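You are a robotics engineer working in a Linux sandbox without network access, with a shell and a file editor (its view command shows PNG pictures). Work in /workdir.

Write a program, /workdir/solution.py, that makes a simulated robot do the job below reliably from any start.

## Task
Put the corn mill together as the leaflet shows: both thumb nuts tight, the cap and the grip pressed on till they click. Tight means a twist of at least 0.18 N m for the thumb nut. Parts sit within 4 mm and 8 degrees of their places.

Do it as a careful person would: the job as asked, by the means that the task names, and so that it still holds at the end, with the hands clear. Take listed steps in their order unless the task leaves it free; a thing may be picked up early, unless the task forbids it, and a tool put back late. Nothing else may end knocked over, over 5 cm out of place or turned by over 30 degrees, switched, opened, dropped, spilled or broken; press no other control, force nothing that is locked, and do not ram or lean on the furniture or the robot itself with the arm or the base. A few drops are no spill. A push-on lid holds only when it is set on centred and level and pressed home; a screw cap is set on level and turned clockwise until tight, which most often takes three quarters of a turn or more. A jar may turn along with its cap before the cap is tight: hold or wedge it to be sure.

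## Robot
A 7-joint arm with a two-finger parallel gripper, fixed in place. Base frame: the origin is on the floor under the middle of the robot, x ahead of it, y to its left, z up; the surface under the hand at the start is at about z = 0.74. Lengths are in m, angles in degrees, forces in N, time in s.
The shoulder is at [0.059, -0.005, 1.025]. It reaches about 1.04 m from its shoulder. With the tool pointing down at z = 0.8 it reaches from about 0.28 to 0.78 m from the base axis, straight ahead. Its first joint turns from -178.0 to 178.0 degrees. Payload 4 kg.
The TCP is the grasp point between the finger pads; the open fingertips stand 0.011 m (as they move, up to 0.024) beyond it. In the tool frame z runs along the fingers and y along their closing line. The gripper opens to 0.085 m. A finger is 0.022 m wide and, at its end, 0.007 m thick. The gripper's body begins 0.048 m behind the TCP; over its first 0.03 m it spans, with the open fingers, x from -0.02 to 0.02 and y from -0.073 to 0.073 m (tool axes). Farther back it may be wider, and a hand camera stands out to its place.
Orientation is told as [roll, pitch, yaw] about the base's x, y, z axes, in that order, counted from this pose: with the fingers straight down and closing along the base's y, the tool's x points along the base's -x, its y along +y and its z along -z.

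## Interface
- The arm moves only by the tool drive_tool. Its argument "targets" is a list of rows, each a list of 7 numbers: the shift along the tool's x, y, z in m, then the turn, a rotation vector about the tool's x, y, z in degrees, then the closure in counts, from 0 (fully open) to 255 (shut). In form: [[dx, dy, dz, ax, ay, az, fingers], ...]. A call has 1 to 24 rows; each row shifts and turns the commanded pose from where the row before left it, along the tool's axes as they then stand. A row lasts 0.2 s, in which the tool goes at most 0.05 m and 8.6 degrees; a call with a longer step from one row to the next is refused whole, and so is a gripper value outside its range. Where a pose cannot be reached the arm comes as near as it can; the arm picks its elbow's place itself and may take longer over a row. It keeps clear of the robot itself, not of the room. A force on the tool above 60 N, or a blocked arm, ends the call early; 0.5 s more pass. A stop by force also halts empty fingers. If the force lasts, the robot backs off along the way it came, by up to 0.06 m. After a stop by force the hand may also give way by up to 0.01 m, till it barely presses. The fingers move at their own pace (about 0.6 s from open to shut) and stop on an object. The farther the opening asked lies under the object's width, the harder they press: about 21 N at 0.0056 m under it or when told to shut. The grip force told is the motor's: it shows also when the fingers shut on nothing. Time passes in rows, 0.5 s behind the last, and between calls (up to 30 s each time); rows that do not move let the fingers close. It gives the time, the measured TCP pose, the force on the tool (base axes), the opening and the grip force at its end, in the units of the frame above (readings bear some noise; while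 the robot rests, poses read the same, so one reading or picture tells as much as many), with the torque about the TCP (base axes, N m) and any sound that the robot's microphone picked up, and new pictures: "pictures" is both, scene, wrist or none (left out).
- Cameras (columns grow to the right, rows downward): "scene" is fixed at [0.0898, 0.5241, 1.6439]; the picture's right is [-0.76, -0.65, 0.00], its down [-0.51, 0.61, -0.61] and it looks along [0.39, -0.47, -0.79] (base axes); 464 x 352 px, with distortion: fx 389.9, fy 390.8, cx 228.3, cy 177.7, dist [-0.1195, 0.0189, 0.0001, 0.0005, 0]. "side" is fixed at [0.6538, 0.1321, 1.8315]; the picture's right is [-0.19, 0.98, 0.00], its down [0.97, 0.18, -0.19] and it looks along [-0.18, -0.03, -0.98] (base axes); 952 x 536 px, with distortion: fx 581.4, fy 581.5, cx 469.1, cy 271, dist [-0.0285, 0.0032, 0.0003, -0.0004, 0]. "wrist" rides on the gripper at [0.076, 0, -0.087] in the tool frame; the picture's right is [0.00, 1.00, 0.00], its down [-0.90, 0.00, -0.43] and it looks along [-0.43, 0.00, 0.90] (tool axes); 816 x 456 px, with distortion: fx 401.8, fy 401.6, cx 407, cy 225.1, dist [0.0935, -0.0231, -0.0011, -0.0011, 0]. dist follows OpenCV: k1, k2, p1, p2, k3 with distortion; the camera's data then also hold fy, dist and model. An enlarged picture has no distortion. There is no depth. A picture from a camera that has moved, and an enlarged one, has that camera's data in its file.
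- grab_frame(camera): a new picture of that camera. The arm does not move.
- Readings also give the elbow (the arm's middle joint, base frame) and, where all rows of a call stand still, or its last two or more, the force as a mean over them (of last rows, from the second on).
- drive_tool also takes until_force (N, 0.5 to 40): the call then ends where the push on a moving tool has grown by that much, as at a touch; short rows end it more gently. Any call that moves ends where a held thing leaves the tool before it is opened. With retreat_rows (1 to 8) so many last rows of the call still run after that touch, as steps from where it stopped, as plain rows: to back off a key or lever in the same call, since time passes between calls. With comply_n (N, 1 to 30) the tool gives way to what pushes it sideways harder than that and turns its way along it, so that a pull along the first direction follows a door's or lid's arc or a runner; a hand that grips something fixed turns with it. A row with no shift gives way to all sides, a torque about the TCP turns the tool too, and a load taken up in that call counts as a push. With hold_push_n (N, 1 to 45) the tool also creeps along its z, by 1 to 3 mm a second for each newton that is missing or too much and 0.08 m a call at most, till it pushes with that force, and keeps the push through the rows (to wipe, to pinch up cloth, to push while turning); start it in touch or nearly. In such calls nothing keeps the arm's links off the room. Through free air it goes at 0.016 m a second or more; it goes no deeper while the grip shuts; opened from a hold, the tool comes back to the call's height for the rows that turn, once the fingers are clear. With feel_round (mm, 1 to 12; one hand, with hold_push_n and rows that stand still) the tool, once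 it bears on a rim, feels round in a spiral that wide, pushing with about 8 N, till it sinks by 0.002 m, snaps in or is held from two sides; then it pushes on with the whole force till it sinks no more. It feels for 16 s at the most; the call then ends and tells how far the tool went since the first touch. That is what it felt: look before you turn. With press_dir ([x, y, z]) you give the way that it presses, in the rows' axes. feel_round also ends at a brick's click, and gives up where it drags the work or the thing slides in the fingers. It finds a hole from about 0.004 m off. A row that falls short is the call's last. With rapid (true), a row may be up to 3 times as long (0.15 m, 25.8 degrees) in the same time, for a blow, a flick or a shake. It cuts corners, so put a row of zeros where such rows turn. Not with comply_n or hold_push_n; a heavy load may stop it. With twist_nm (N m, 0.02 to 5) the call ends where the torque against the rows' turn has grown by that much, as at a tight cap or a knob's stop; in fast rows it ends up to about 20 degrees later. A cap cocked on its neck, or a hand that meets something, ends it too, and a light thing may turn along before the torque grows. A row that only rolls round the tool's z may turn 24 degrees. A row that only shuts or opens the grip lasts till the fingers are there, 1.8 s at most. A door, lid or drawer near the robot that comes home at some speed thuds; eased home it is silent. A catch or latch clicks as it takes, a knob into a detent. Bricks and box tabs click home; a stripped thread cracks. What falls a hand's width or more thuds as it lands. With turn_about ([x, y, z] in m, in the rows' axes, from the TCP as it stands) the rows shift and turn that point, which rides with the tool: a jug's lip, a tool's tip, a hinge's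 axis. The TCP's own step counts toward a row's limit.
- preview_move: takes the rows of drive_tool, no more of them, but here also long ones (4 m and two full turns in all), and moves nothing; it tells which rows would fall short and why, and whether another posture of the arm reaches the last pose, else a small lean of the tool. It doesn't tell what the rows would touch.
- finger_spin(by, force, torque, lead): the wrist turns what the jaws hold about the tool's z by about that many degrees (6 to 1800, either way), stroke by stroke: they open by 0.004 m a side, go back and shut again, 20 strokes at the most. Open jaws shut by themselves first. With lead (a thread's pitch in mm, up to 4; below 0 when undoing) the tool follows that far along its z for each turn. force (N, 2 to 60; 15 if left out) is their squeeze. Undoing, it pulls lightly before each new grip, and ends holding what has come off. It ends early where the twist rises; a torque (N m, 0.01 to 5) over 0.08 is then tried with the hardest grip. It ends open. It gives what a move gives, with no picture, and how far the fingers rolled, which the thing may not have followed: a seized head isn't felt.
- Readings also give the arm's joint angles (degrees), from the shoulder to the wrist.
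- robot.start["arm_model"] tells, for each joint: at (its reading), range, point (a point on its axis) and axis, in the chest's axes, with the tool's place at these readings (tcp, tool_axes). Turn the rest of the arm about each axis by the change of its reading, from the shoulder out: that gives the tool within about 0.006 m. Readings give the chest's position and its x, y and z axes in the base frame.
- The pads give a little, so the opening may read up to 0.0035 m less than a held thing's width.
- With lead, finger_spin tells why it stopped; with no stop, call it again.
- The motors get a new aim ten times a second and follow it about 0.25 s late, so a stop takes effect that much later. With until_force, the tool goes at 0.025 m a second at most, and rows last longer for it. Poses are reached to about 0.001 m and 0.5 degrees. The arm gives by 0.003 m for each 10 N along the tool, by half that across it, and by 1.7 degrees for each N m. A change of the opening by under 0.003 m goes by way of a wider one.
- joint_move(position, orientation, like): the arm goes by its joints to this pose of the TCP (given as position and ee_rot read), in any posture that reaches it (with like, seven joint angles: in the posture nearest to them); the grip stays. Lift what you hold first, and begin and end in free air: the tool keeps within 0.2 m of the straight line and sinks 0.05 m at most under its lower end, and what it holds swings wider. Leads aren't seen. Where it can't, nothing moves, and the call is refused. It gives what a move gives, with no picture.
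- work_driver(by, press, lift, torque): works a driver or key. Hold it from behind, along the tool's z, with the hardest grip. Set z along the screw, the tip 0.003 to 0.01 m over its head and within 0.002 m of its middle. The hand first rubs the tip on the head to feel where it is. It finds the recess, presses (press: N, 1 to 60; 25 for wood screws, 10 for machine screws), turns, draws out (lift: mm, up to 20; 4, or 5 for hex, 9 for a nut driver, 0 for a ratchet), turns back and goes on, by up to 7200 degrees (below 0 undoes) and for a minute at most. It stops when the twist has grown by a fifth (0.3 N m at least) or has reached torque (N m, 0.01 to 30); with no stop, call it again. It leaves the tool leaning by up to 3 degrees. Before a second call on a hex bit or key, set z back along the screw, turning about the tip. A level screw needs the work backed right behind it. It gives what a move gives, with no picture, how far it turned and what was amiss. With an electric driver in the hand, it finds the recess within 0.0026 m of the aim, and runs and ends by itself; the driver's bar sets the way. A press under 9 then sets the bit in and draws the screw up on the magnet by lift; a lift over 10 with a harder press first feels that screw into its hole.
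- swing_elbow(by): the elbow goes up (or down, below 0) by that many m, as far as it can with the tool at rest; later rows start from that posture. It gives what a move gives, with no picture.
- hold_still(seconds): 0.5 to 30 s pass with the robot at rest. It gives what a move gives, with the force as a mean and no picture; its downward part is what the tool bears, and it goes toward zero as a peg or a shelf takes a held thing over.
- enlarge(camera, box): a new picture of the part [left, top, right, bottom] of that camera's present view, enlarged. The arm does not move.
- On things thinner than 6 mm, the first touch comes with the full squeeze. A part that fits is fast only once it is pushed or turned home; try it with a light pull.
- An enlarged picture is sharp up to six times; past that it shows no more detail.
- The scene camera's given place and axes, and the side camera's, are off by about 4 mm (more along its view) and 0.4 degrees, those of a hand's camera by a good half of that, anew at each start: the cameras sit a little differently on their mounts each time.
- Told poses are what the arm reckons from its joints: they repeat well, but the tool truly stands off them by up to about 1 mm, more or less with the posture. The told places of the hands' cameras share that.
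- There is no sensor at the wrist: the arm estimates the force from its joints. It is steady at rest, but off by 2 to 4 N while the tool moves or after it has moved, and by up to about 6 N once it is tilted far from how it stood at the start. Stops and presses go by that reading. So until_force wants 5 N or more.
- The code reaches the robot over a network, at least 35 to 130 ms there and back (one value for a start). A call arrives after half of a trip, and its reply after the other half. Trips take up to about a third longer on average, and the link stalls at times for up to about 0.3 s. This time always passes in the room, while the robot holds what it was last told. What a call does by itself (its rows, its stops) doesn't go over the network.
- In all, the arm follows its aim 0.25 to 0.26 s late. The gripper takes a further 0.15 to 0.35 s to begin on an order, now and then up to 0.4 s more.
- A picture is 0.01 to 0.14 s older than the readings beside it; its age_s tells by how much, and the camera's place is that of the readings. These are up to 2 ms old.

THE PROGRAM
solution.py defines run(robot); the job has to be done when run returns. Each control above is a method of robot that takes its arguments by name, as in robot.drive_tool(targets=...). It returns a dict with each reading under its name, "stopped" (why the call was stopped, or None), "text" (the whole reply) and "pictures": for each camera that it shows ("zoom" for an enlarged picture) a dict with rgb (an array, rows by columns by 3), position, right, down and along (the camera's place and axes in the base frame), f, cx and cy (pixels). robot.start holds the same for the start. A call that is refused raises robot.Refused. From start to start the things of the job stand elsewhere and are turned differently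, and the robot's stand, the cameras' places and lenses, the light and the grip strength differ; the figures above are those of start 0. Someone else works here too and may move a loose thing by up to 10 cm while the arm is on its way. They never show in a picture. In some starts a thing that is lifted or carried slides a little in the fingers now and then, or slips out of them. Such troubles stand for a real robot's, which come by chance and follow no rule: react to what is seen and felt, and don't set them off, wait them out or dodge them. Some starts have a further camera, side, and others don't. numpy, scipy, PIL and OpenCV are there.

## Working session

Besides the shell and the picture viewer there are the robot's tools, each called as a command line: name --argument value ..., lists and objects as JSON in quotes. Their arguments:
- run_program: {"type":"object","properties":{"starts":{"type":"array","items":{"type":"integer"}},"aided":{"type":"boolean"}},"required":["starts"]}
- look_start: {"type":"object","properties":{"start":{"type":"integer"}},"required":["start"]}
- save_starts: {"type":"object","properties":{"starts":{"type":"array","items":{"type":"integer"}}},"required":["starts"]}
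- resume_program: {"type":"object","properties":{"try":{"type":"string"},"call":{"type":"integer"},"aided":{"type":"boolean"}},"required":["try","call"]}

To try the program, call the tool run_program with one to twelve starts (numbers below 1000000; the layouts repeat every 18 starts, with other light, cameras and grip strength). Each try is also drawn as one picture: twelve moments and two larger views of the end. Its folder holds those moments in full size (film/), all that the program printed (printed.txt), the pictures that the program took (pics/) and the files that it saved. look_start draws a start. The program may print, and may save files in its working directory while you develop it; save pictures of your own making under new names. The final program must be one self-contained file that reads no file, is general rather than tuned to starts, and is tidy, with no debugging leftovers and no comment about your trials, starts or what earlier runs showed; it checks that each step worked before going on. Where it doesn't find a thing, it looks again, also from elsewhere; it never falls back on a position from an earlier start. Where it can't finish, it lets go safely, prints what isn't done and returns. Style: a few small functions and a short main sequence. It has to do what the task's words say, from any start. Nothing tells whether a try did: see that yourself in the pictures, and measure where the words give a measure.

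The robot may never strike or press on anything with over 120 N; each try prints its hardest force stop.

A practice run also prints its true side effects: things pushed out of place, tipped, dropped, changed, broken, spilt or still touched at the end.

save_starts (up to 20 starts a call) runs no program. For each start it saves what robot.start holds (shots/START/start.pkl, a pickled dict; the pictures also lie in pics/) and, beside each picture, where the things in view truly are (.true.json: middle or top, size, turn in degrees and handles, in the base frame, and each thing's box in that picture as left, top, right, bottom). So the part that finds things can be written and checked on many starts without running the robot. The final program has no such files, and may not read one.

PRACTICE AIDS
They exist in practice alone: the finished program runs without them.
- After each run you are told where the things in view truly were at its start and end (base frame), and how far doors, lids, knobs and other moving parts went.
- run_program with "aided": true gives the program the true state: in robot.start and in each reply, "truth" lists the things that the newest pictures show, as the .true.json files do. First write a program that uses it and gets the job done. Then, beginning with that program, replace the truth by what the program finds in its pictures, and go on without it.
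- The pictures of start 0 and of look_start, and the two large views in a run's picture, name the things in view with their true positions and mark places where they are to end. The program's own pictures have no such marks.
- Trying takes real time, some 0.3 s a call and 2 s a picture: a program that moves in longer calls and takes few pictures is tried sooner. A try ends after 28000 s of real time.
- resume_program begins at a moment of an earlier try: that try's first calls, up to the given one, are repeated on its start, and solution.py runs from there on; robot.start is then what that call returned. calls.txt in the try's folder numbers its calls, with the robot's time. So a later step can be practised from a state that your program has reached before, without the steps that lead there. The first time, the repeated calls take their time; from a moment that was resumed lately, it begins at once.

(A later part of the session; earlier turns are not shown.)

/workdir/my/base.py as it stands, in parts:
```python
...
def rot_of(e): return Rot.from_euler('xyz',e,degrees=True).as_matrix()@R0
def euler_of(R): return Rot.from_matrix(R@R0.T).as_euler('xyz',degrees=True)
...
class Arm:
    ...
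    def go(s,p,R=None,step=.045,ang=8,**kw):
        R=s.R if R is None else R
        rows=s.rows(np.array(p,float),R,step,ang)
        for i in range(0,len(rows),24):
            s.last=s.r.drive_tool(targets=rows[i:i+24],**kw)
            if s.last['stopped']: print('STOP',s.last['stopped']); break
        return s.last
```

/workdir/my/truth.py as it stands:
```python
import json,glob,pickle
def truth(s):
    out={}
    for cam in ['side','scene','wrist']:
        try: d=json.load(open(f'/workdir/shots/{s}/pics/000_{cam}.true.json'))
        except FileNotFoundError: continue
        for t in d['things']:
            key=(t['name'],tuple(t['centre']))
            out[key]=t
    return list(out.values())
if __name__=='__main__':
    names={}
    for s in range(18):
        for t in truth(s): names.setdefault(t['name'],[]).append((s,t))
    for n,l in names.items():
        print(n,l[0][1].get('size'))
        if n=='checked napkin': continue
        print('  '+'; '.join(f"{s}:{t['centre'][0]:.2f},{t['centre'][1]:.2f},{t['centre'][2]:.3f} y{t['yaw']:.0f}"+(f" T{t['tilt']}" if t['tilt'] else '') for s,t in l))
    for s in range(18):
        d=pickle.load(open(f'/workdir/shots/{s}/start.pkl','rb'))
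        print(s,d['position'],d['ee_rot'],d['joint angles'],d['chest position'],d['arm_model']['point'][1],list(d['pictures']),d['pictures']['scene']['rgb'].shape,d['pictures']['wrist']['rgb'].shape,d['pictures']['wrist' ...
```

run_program --starts '[16]'

```text
start 16: the program ran to its end; ended at 2 s after 7 calls; force stops 0; side effects: none; picture: runs/003_start16/film.png
truly, at the start (base frame, m): mill body middle [0.625, -0.025, 0.825], turned -92.0 degrees; meal drawer middle [0.431, 0.194, 0.76], turned -3.0 degrees; burr ring middle [0.509, 0.263, 0.765], turned 100.0 degrees; burr spindle middle [0.605, 0.381, 0.815], turned 137.0 degrees; copper hopper middle [0.637, 0.296, 0.778], turned -171.0 degrees; bridge bar middle [0.391, -0.213, 0.745], turned 36.0 degrees; mill crank middle [0.745, -0.012, 0.755], turned 83.0 degrees; thumb nut middle [0.704, -0.277, 0.759], turned -51.0 degrees; thumb nut middle [0.508, 0.019, 0.747], turned 65.0 degrees; spindle cap middle [0.584, -0.361, 0.761], turned 161.0 degrees; crank grip middle [0.762, -0.296, 0.761], turned -56.0 degrees; crank board middle [0.62, -0.263, 0.746], turned -91.0 degrees
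truly, at the end (base frame, m): mill body middle [0.625, -0.025, 0.825], turned -92.0 degrees; meal drawer middle [0.431, 0.194, 0.76], turned -3.0 degrees; burr ring middle [0.509, 0.263, 0.765], turned 100.0 degrees; burr spindle middle [0.605, 0.381, 0.815], turned 137.0 degrees; copper hopper middle [0.637, 0.296, 0.778], turned -171.0 degrees; bridge bar middle [0.391, -0.213, 0.745], turned 36.0 degrees; mill crank middle [0.745, -0.012, 0.755], turned 83.0 degrees; thumb nut middle [0.704, -0.277, 0.759], turned -51.0 degrees; thumb nut middle [0.508, 0.019, 0.747], turned 65.0 degrees; spindle cap middle [0.584, -0.361, 0.761], turned 161.0 degrees; crank grip middle [0.762, -0.296, 0.761], turned -56.0 degrees; mill leaflet middle [0.888, -0.008, 0.873], turned -89.0 degrees; crank board middle [0.62, -0.263, 0.746], turned -91.0 degrees; hopper board middle [0.586, 0.276, 0.746], turned -81.0 degrees
```

look_start --start 16

```text
t: 0.0
position: [0.4435, -0.1232, 1.0856]
ee_rot: [0.0, 0.1, 0.0]
force: [0.0, 0.0, 0.0]
wrist_torque: [0.0, 0.0, 0.0]
width: 0.0851
grip_force: 0.0
joint angles: [3.1, 12.9, 27.3, 85.6, -5.9, 83.0, -155.7]
elbow: [0.157, -0.001, 1.434]
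chest position: [0.0, -0.0001, 1.0246]
chest axes: [[1.0, 0.0004, 0.0], [-0.0004, 1.0, 0.0], [0.0, 0.0, 1.0]]
pictures: runs/004_start16/pics/000_scene.png, runs/004_start16/pics/000_wrist.png, runs/004_start16/pics/000_side.png
```

```bash
cd /workdir; python3 -c "
import cv2,numpy as np
ims=[cv2.imread(f'runs/003_start16/pics/00{i}_zoom.png') for i in range(2,8)]
print([i.shape for i in ims])
ims=[cv2.resize(i,(816,420)) for i in ims]
m=np.hstack([np.vstack(ims[:3]),np.vstack(ims[3:])])[::-1,::-1]
cv2.imwrite('my/leaf.png',np.clip(m*1.4,0,255).astype('uint8'))"
```

```text
[(453, 816, 3), (453, 816, 3), (453, 816, 3), (453, 816, 3), (453, 816, 3), (453, 816, 3)]
```

View /workdir/my/leaf.png

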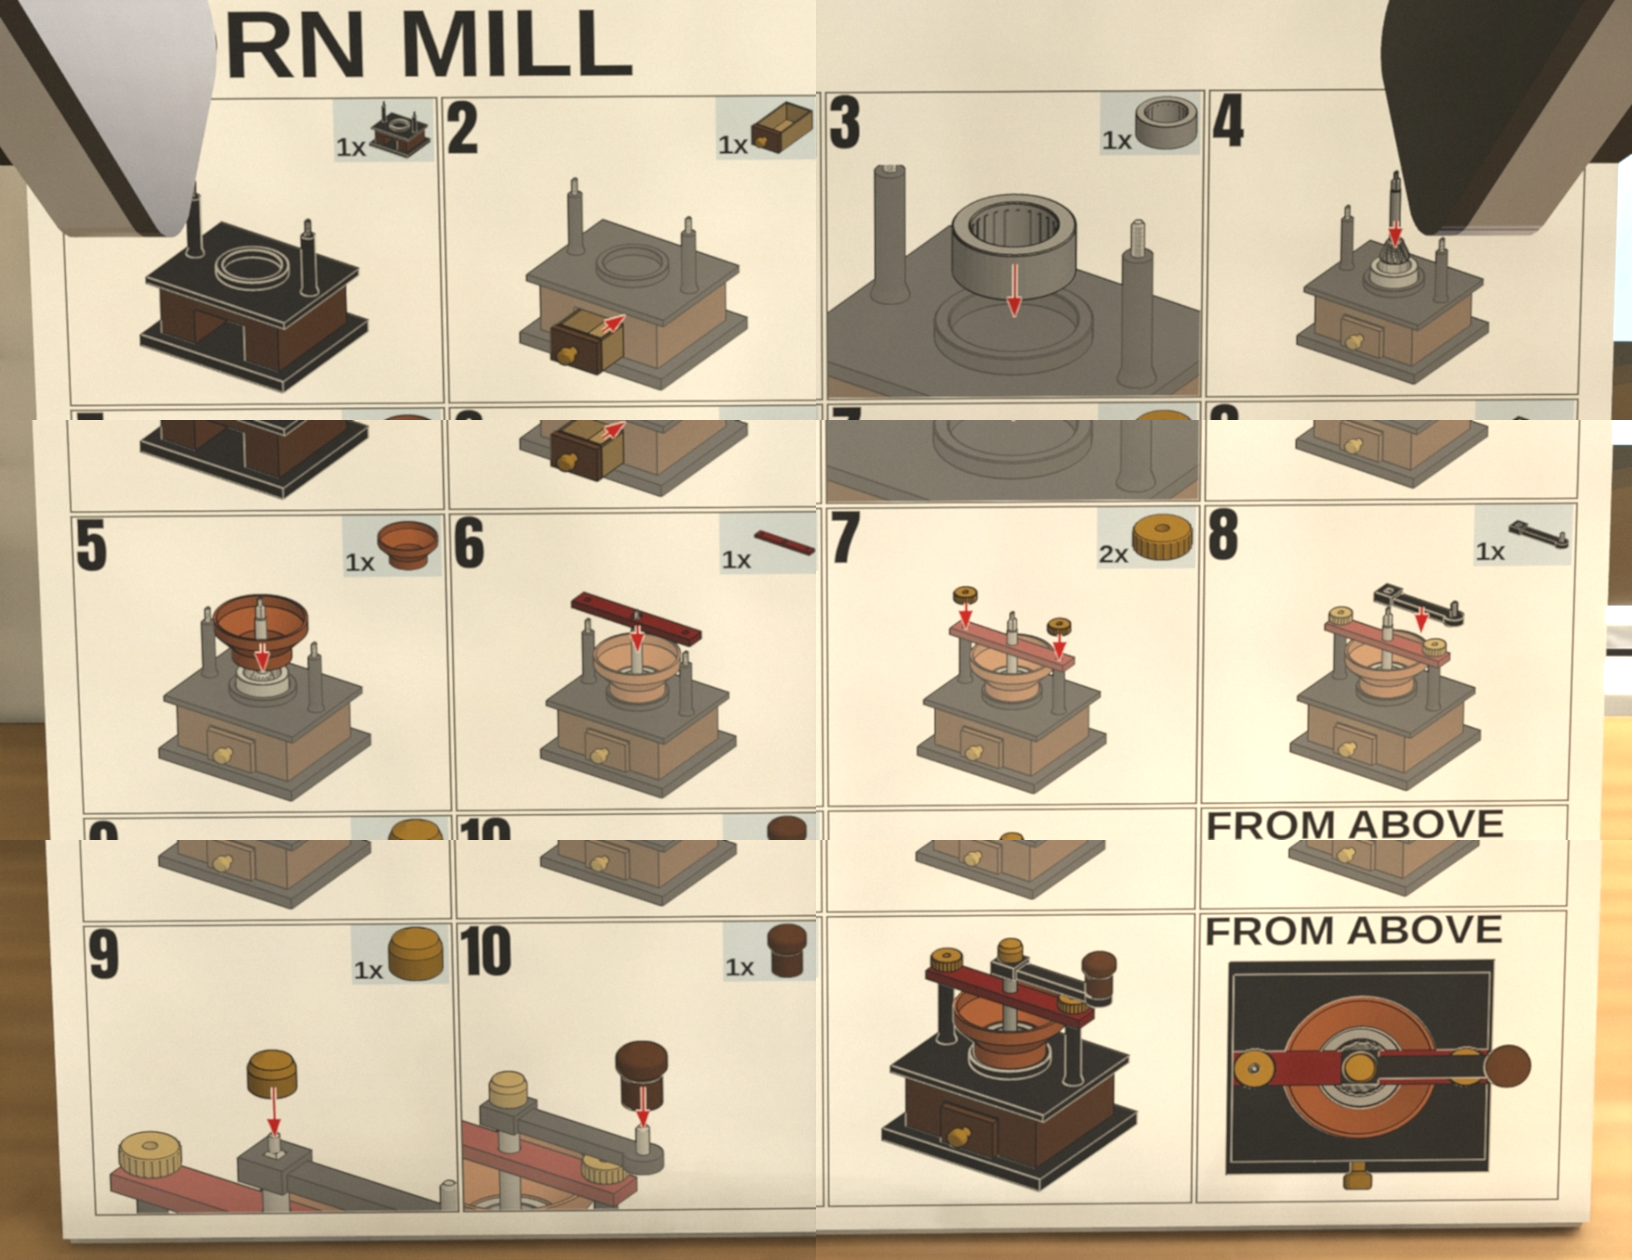

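View /workdir/runs/003_start16/film.png

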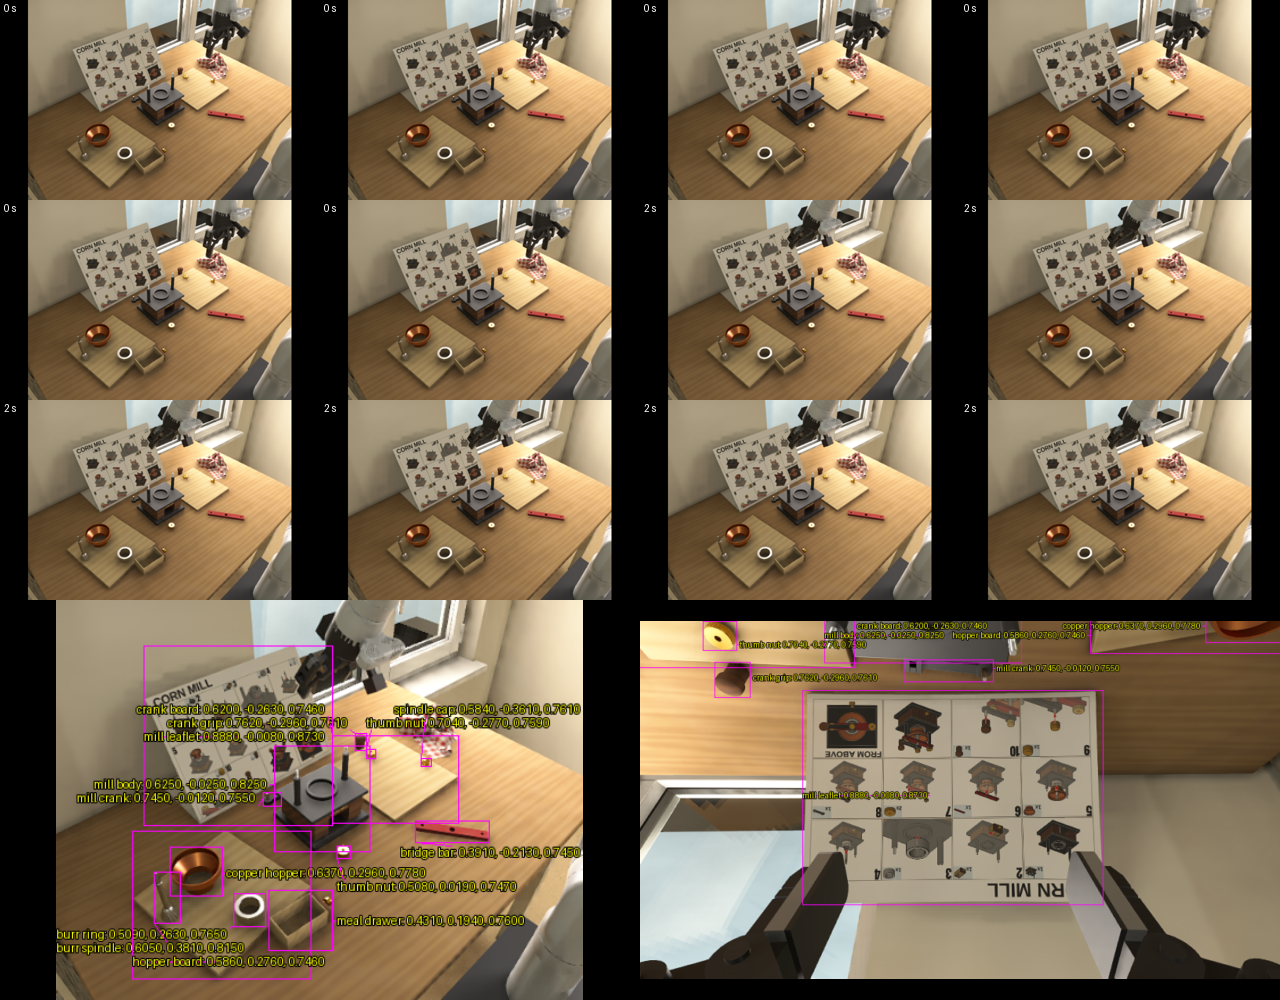

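```bash
cd /workdir
cat >> my/base.py <<'E'
CAM_P=np.array([0.076,0,-0.087]); CAM_AL=np.array([-0.4303,0,0.9027])
class Kin:
    def __init__(s,start):
        m=start['arm_model']; s.at=np.radians(m['at']); s.lim=np.radians(m['range'])
        c=np.array(start['chest position']); s.pt=np.array(m['point'])+c; s.ax=np.array(m['axis']); s.ax/=np.linalg.norm(s.ax,axis=1)[:,None]
        s.tcp=np.array(m['tcp'])+c; s.Rt=np.array(m['tool_axes']).T
    def fk(s,q):
        R=np.eye(3); t=np.zeros(3); P=[];A=[]
        for i in range(7):
            P.append(R@s.pt[i]+t); A.append(R@s.ax[i])
            Ri=cv2.Rodrigues(s.ax[i]*(q[i]-s.at[i]))[0]
            t=t+R@(s.pt[i]-Ri@s.pt[i]); R=R@Ri
        return R@s.tcp+t,R@s.Rt,np.array(P),np.array(A)
    def ik(s,p,R,q=None):
        if q is None:
            w=p-R[:,2]*.31; az=np.arctan2(w[1],w[0]-.06)
            q=np.array([az,.6,0,1.2,0,1.3,0]); _,Rq,_,A=s.fk(q)
            best=[np.trace((cv2.Rodrigues(A[6]*a)[0]@Rq).T@R) for a in np.radians(np.arange(-180,180,10))]
            q[6]=np.radians(-180+10*np.argmax(best))
        for it in range(60):
            pp,RR,P,A=s.fk(q)
            e=np.r_[p-pp,.3*cv2.Rodrigues(R@RR.T)[0].ravel()]
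            if np.linalg.norm(e)<2e-4: return q
            J=np.vstack([np.cross(A,pp-P).T,.3*A.T]); J[:,2]=0
            d=J.T@np.linalg.solve(J@J.T+1e-4*np.eye(6),e)
            q=np.clip(q+d*min(1,.4/np.abs(d).max()),s.lim[:,0],s.lim[:,1])
        return None
def view(a,k,pt,dist,yaw,pitch=0,zoom=None,**kw):
    R=Rot.from_euler('z',yaw,degrees=True).as_matrix()@rot_of([0,pitch,0])
    p=np.array(pt)-R@(CAM_AL*dist+CAM_P)
    q=k.ik(p,R)
    if q is None: print('noik',pt,yaw,pitch); return None
    try:
        up=a.p.copy(); up[2]=max(up[2],1.02); a.go(up)
        hi=p.copy(); hi[2]=max(hi[2],1.02)
        a.last=a.r.joint_move(position=list(map(float,hi)),orientation=list(map(float,euler_of(R))),like=list(map(float,np.degrees(q))))
    except a.r.Refused as e:
        print('refused',e); return None
    a.go(p,R); a.last=a.r.drive_tool(targets=[[0]*6+[a.grip]]*2,pictures='wrist')
    print(np.round(p,4),np.round(euler_of(R),1),np.degrees(q).round(),'->',a.last['t'],a.last['position'],a.last['ee_rot'],a.last['joint angles'])
    if zoom:
        a.r.enlarge(camera='wrist',box=[int(407-408/zoom),int(225-228/zoom),int(407+408/zoom),int(225+228/zoom)])
    return a.last
E
cat my/base.py > solution.py; cat >> solution.py <<'E'
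def run(robot):
    a=Arm(robot); k=Kin(robot.start)
    T={t['name']:t for t in robot.start['truth']} if 'truth' in robot.start else {}
    print(robot.start.get('truth'))
    c=np.array([0.61,-0.02,0.82])
    for yaw,pitch in [(180,25),(180,0),(90,0),(-90,0),(20,0),(20,-25),(-45,-20),(70,-25)]:
        view(a,k,c,0.33,yaw,pitch,zoom=1.6)
    for pt,d in [([0.41,0.15,0.75],.25),([0.45,0.07,0.753],.25),([0.69,0.22,0.77],.25),([0.65,0.42,0.78],.28),([0.68,-0.24,0.757],.25),([0.60,-0.2,0.76],.25),([0.47,-0.18,0.747],.22),([0.74,-0.11,0.75],.3),([0.46,-0.28,0.76],.22)]:
        az=np.degrees(np.arctan2(pt[1],pt[0]))
        view(a,k,pt,d,az+25,-25,zoom=2.2)
        view(a,k,pt,d+.03,az+25,10,zoom=2.2)
E
```

```text
(no output)
```

run_program --starts '[9]' --aided true

```text
start 9: the program ran to its end; ended at 163 s after 104 calls; force stops 0; side effects: none; picture: runs/005_start9/film.png
truly, at the start (base frame, m): mill body middle [0.61, -0.019, 0.825], turned -90.0 degrees; meal drawer middle [0.687, 0.22, 0.772], turned -138.0 degrees; burr ring middle [0.445, 0.07, 0.753], turned 104.0 degrees; burr spindle middle [0.407, 0.15, 0.75], turned -73.0 degrees; copper hopper middle [0.653, 0.425, 0.778], turned 122.0 degrees; bridge bar middle [0.677, -0.242, 0.757], turned 102.0 degrees; mill crank middle [0.601, -0.197, 0.767], turned -113.0 degrees; thumb nut middle [0.466, -0.179, 0.747], turned 50.0 degrees; thumb nut middle [0.601, -0.373, 0.759], turned -9.0 degrees; spindle cap middle [0.744, -0.108, 0.749], turned -67.0 degrees; crank grip middle [0.464, -0.279, 0.761], turned -52.0 degrees; crank board middle [0.615, -0.26, 0.746], turned -90.0 degrees
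truly, at the end (base frame, m): mill body middle [0.61, -0.019, 0.825], turned -90.0 degrees; meal drawer middle [0.687, 0.22, 0.772], turned -138.0 degrees; burr ring middle [0.445, 0.07, 0.753], turned 104.0 degrees; burr spindle middle [0.407, 0.15, 0.75], turned -73.0 degrees; copper hopper middle [0.653, 0.425, 0.778], turned 122.0 degrees; bridge bar middle [0.677, -0.242, 0.757], turned 102.0 degrees; mill crank middle [0.601, -0.197, 0.767], turned -113.0 degrees; thumb nut middle [0.466, -0.179, 0.747], turned 50.0 degrees; thumb nut middle [0.601, -0.373, 0.759], turned -9.0 degrees; spindle cap middle [0.744, -0.108, 0.749], turned -67.0 degrees; crank grip middle [0.464, -0.279, 0.761], turned -52.0 degrees; crank board middle [0.615, -0.26, 0.746], turned -90.0 degrees; checked napkin middle [0.69, -0.502, 0.758], its own corners [[0.743, -0.469, 0.741], [0.776, -0.525, 0.763], [0.693, -0.565, 0.741], [0.596, -0.406, 0.741]], 24% lying open
70.9]
noik [0.41, 0.15, 0.75] 45.095231191904816 -25
[0.3994 0.1394 0.921 ] [ 0.  10.  45.1] [  25.   23.    0.  103.    4.   63. -162.] -> 92.3 [0.399, 0.139, 0.9217] [-0.3, 10.2, 44.9] [25.9, 22.9, 0.9, 103.4, 3.8, 63.3, -162.1]
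refused it found no way there; nothing moved
[0.4375 0.0616 0.924 ] [ 0.  10.  33.8] [  12.   24.    0.  100.    4.   65. -160.] -> 97.9 [0.437, 0.0612, 0.9246] [-0.2, 10.1, 33.8] [19.7, 24.2, 10.5, 100.7, 0.0, 64.5, -155.9]
[0.6259 0.1609 0.8823] [  0.  -25.   42.7] [   9.   35.    0.   97.  -28.   30. -124.] -> 103.9 [0.626, 0.1614, 0.8821] [-0.1, -25.0, 42.8] [8.6, 34.7, -0.1, 96.8, -27.7, 30.3, -124.1]
noik [0.69, 0.22, 0.77] 42.684392026557745 10
[0.5913 0.3265 0.9114] [ -0.  -25.   57.9] [  25.   36.    0.   87.  -22.   37. -131.] -> 110.3 [0.5915, 0.3283, 0.9118] [-0.1, -25.2, 57.8] [23.6, 36.1, -2.4, 87.4, -20.0, 36.6, -133.4]
noik [0.65, 0.42, 0.78] 57.8686789333675 10
[ 0.5932 -0.2485  0.8693] [ -0.  -25.    5.6] [ -33.   36.    0.   96.  -31.   31. -117.] -> 117.4 [0.5932, -0.2491, 0.8692] [-0.1, -24.6, 5.4] [-40.8, 37.3, -12.1, 95.9, -15.6, 28.5, -129.8]
refused it found no way there; nothing moved
[ 0.5133 -0.21    0.8723] [ -0.  -25.    6.6] [ -35.   28.    0.  113.  -41.   25. -103.] -> 123.6 [0.513, -0.2102, 0.8722] [0.3, -25.1, 6.5] [-39.7, 28.1, -6.1, 113.0, -35.4, 24.1, -107.9]
[ 0.5851 -0.2017  0.931 ] [-0.  10.   6.6] [ -19.   47.    0.   58.    4.   85. -155.] -> 130.4 [0.5852, -0.2012, 0.931] [0.1, 10.2, 6.6] [-13.9, 46.9, 11.2, 57.6, -3.4, 85.1, -150.6]
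[ 0.4061 -0.1845  0.8402] [  0. -25.   4.] [-42.  24.   0. 134. -75.  18. -62.] -> 138.0 [0.406, -0.1844, 0.8404] [-0.1, -24.9, 4.2] [-54.1, 24.6, -15.3, 133.2, -66.1, 12.2, -70.8]
[ 0.463  -0.1805  0.8891] [ 0. 10.  4.] [ -21.   34.    0.   92.    5.   64. -157.] -> 144.6 [0.4624, -0.1815, 0.889] [-0.2, 10.2, 4.0] [-14.4, 33.7, 10.6, 91.9, -1.0, 63.8, -151.7]
[ 0.6194 -0.1458  0.8942] [ -0.  -25.   16.5] [ -23.   33.    0.   97.  -29.   34. -118.] -> 150.6 [0.6196, -0.1469, 0.8947] [0.1, -25.1, 16.5] [-30.0, 33.8, -10.4, 96.5, -18.9, 31.6, -126.6]
noik [0.74, -0.11, 0.75] 16.544972322822545 10
[ 0.3963 -0.2729  0.8532] [  0.  -25.   -6.3] [-52.  25.   0. 126. -58.  21. -81.] -> 156.8 [0.3968, -0.2735, 0.8535] [-0.1, -25.1, -6.3] [-49.3, 24.6, 3.0, 125.9, -60.2, 21.7, -79.1]
[ 0.453  -0.2792  0.9021] [-0.  10.  -6.3] [ -33.   37.    0.   82.    5.   70. -156.] -> 163.2 [0.4529, -0.2791, 0.903] [-0.1, 9.9, -6.3] [-24.4, 37.3, 14.2, 82.2, -3.8, 69.9, -148.3]
```

```bash
cd /workdir; head -c 600 runs/005_start9/printed.txt; echo; sed -n 2,12p runs/005_start9/printed.txt | cut -c1-220; ls runs/005_start9/pics | grep png | tr '\n' ' '; cat > my/mont.py <<'E'
import cv2,numpy as np,sys,glob
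def mont(files,out,cols=2,w=816,gain=None):
    ims=[]
    for f in files:
        im=cv2.imread(f) if isinstance(f,str) else f
        im=cv2.resize(im,(w,int(w*456/816)),interpolation=cv2.INTER_AREA)
        if gain: im=(255*(im/255.)**gain).astype('uint8')
        if isinstance(f,str): cv2.putText(im,f.split('/')[-1][:-4],(3,14),0,.5,(0,255,0),1)
        ims.append(im)
    while len(ims)%cols: ims.append(ims[0]*0)
    cv2.imwrite(out,np.vstack([np.hstack(ims[i:i+cols]) for i in range(0,len(ims),cols)]))
if __name__=='__main__':
    mont(sys.argv[4:],sys.argv[1],int(sys.argv[2]),int(sys.argv[3]))
E
python3 my/mont.py my/m.png 2 816 $(ls runs/005_start9/pics/*zoom.png | head -6)
```

```text
[{'name': 'mill body', 'centre': [0.61, -0.019, 0.825], 'size': [0.17, 0.15, 0.171], 'yaw': -90.0, 'tilt': 0, 'foot_top_z': [0.74, 0.911]}, {'name': 'meal drawer', 'centre': [0.687, 0.22, 0.772], 'size': [0.056, 0.122, 0.04], 'yaw': -138.0, 'tilt': 0, 'foot_top_z': [0.752, 0.792]}, {'name': 'burr ring', 'centre': [0.445, 0.07, 0.753], 'size': [0.056, 0.056, 0.026], 'yaw': 104.0, 'tilt': 0, 'foot_top_z': [0.74, 0.766]}, {'name': 'burr spindle', 'centre': [0.407, 0.15, 0.75], 'size': [0.035, 0.035, 0.126], 'yaw': -73.0, 'tilt': 97, 'foot_top_z': [0.722, 0.778]}, {'name': 'copper hopper', 'centre
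[ 0.5807 -0.02    1.039 ] [  0.  25. 180.] [-3. 13.  0. 98. -2. 44.  4.] -> 11.8 [0.5801, -0.0196, 1.0385] [0.0, 24.9, -180.0] [-2.2, 13.4, 1.2, 98.1, -2.4, 43.6, 4.6]
[ 0.676  -0.02    1.0309] [  0.   0. 180.] [-2. 46.  0. 40.  0. 94.  2.] -> 17.7 [0.6758, -0.0195, 1.0312] [-0.1, -0.1, -180.0] [-1.8, 46.0, 0.6, 39.6, -0.6, 94.4, 2.2]
[ 0.61   -0.086   1.0309] [ 0.  0. 90.] [ -9.  35.   0.  60.   0.  85. -81.] -> 25.3 [0.6099, -0.0862, 1.0306] [-0.1, 0.1, 89.8] [-7.5, 35.2, 3.0, 60.0, -1.7, 84.7, -80.0]
[0.61   0.046  1.0309] [  0.   0. -90.] [ 5. 35.  0. 61.  0. 84. 85.] -> 36.9 [0.6103, 0.0455, 1.0304] [0.0, 0.1, -90.1] [3.1, 34.8, -2.9, 60.8, 1.6, 84.4, 84.2]
[ 0.548  -0.0426  1.0309] [ 0.  0. 20.] [  -5.   26.    0.   76.    0.   78. -155.] -> 52.2 [0.5476, -0.0421, 1.0302] [0.3, -0.1, 19.9] [-2.8, 25.5, 3.9, 76.3, -2.0, 78.2, -153.4]
[ 0.47   -0.0709  0.9832] [  0. -25.  20.] [ -22.    7.    0.  118.  -27.   39. -119.] -> 57.1 [0.4705, -0.0705, 0.983] [-0.2, -25.0, 20.2] [-25.1, 7.1, -3.4, 117.6, -25.7, 39.0, -120.2]
[0.5151 0.0749 0.9956] [  0. -20. -45.] [ 21.  18.   0.  99.  22.  57. 103.] -> 71.9 [0.5151, 0.075, 0.996] [-0.3, -20.0, -45.0] [23.2, 17.7, 2.3, 98.5, 21.1, 57.5, 103.5]
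[ 0.5591 -0.16    0.9832] [ -0. -25.  70.] [-32.  35.   0.  75. -25.  77. -71.] -> 84.3 [0.5589, -0.1597, 0.983] [0.2, -25.1, 69.9] [-32.3, 34.8, -0.3, 75.1, -25.0, 77.1, -70.9]
noik [0.41, 0.15, 0.75] 45.095231191904816 -25
[0.3994 0.1394 0.921 ] [ 0.  10.  45.1] [  25.   23.    0.  103.    4.   63. -162.] -> 92.3 [0.399, 0.139, 0.9217] [-0.3, 10.2, 44.9] [25.9, 22.9, 0.9, 103.4, 3.8, 63.3, -162.1]
refused it found no way there; nothing moved
000_scene.png 000_side.png 000_wrist.png 005_wrist.png 006_zoom.png 011_wrist.png 012_zoom.png 017_wrist.png 018_zoom.png 023_wrist.png 024_zoom.png 029_wrist.png 030_zoom.png 035_wrist.png 036_zoom.png 041_wrist.png 042_zoom.png 047_wrist.png 048_zoom.png 053_wrist.png 054_zoom.png 061_wrist.png 062_zoom.png 067_wrist.png 068_zoom.png 073_wrist.png 074_zoom.png 079_wrist.png 080_zoom.png 087_wrist.png 088_zoom.png 093_wrist.png 094_zoom.png 099_wrist.png 100_zoom.png 105_wrist.png 106_zoom.png 110_wrist.png 111_zoom.png 116_wrist.png 117_zoom.png 122_wrist.png 123_zoom.png 
```

View /workdir/my/m.png

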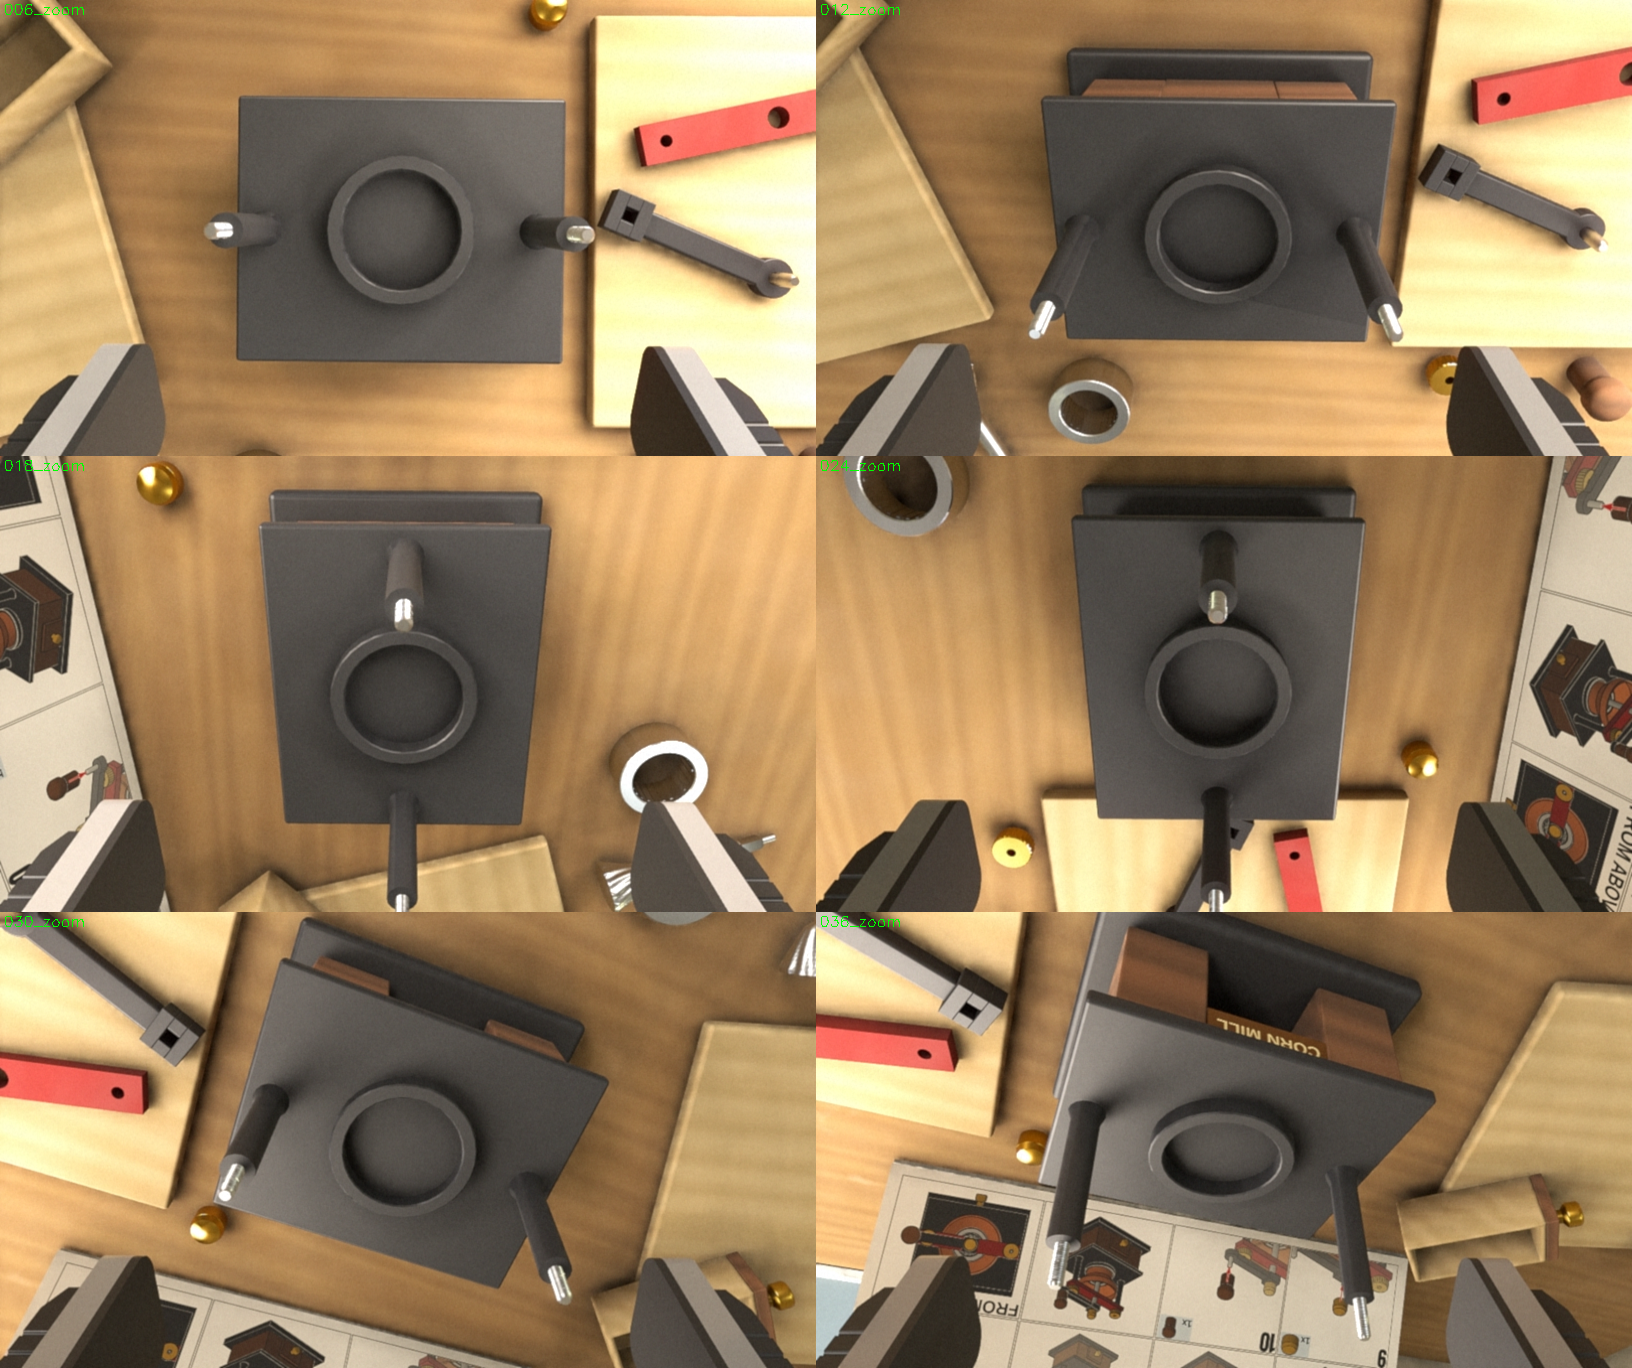

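```bash
cd /workdir; python3 my/mont.py my/m.png 3 640 $(ls runs/005_start9/pics/*zoom.png | tail -14)
```

```text
(no output)
```

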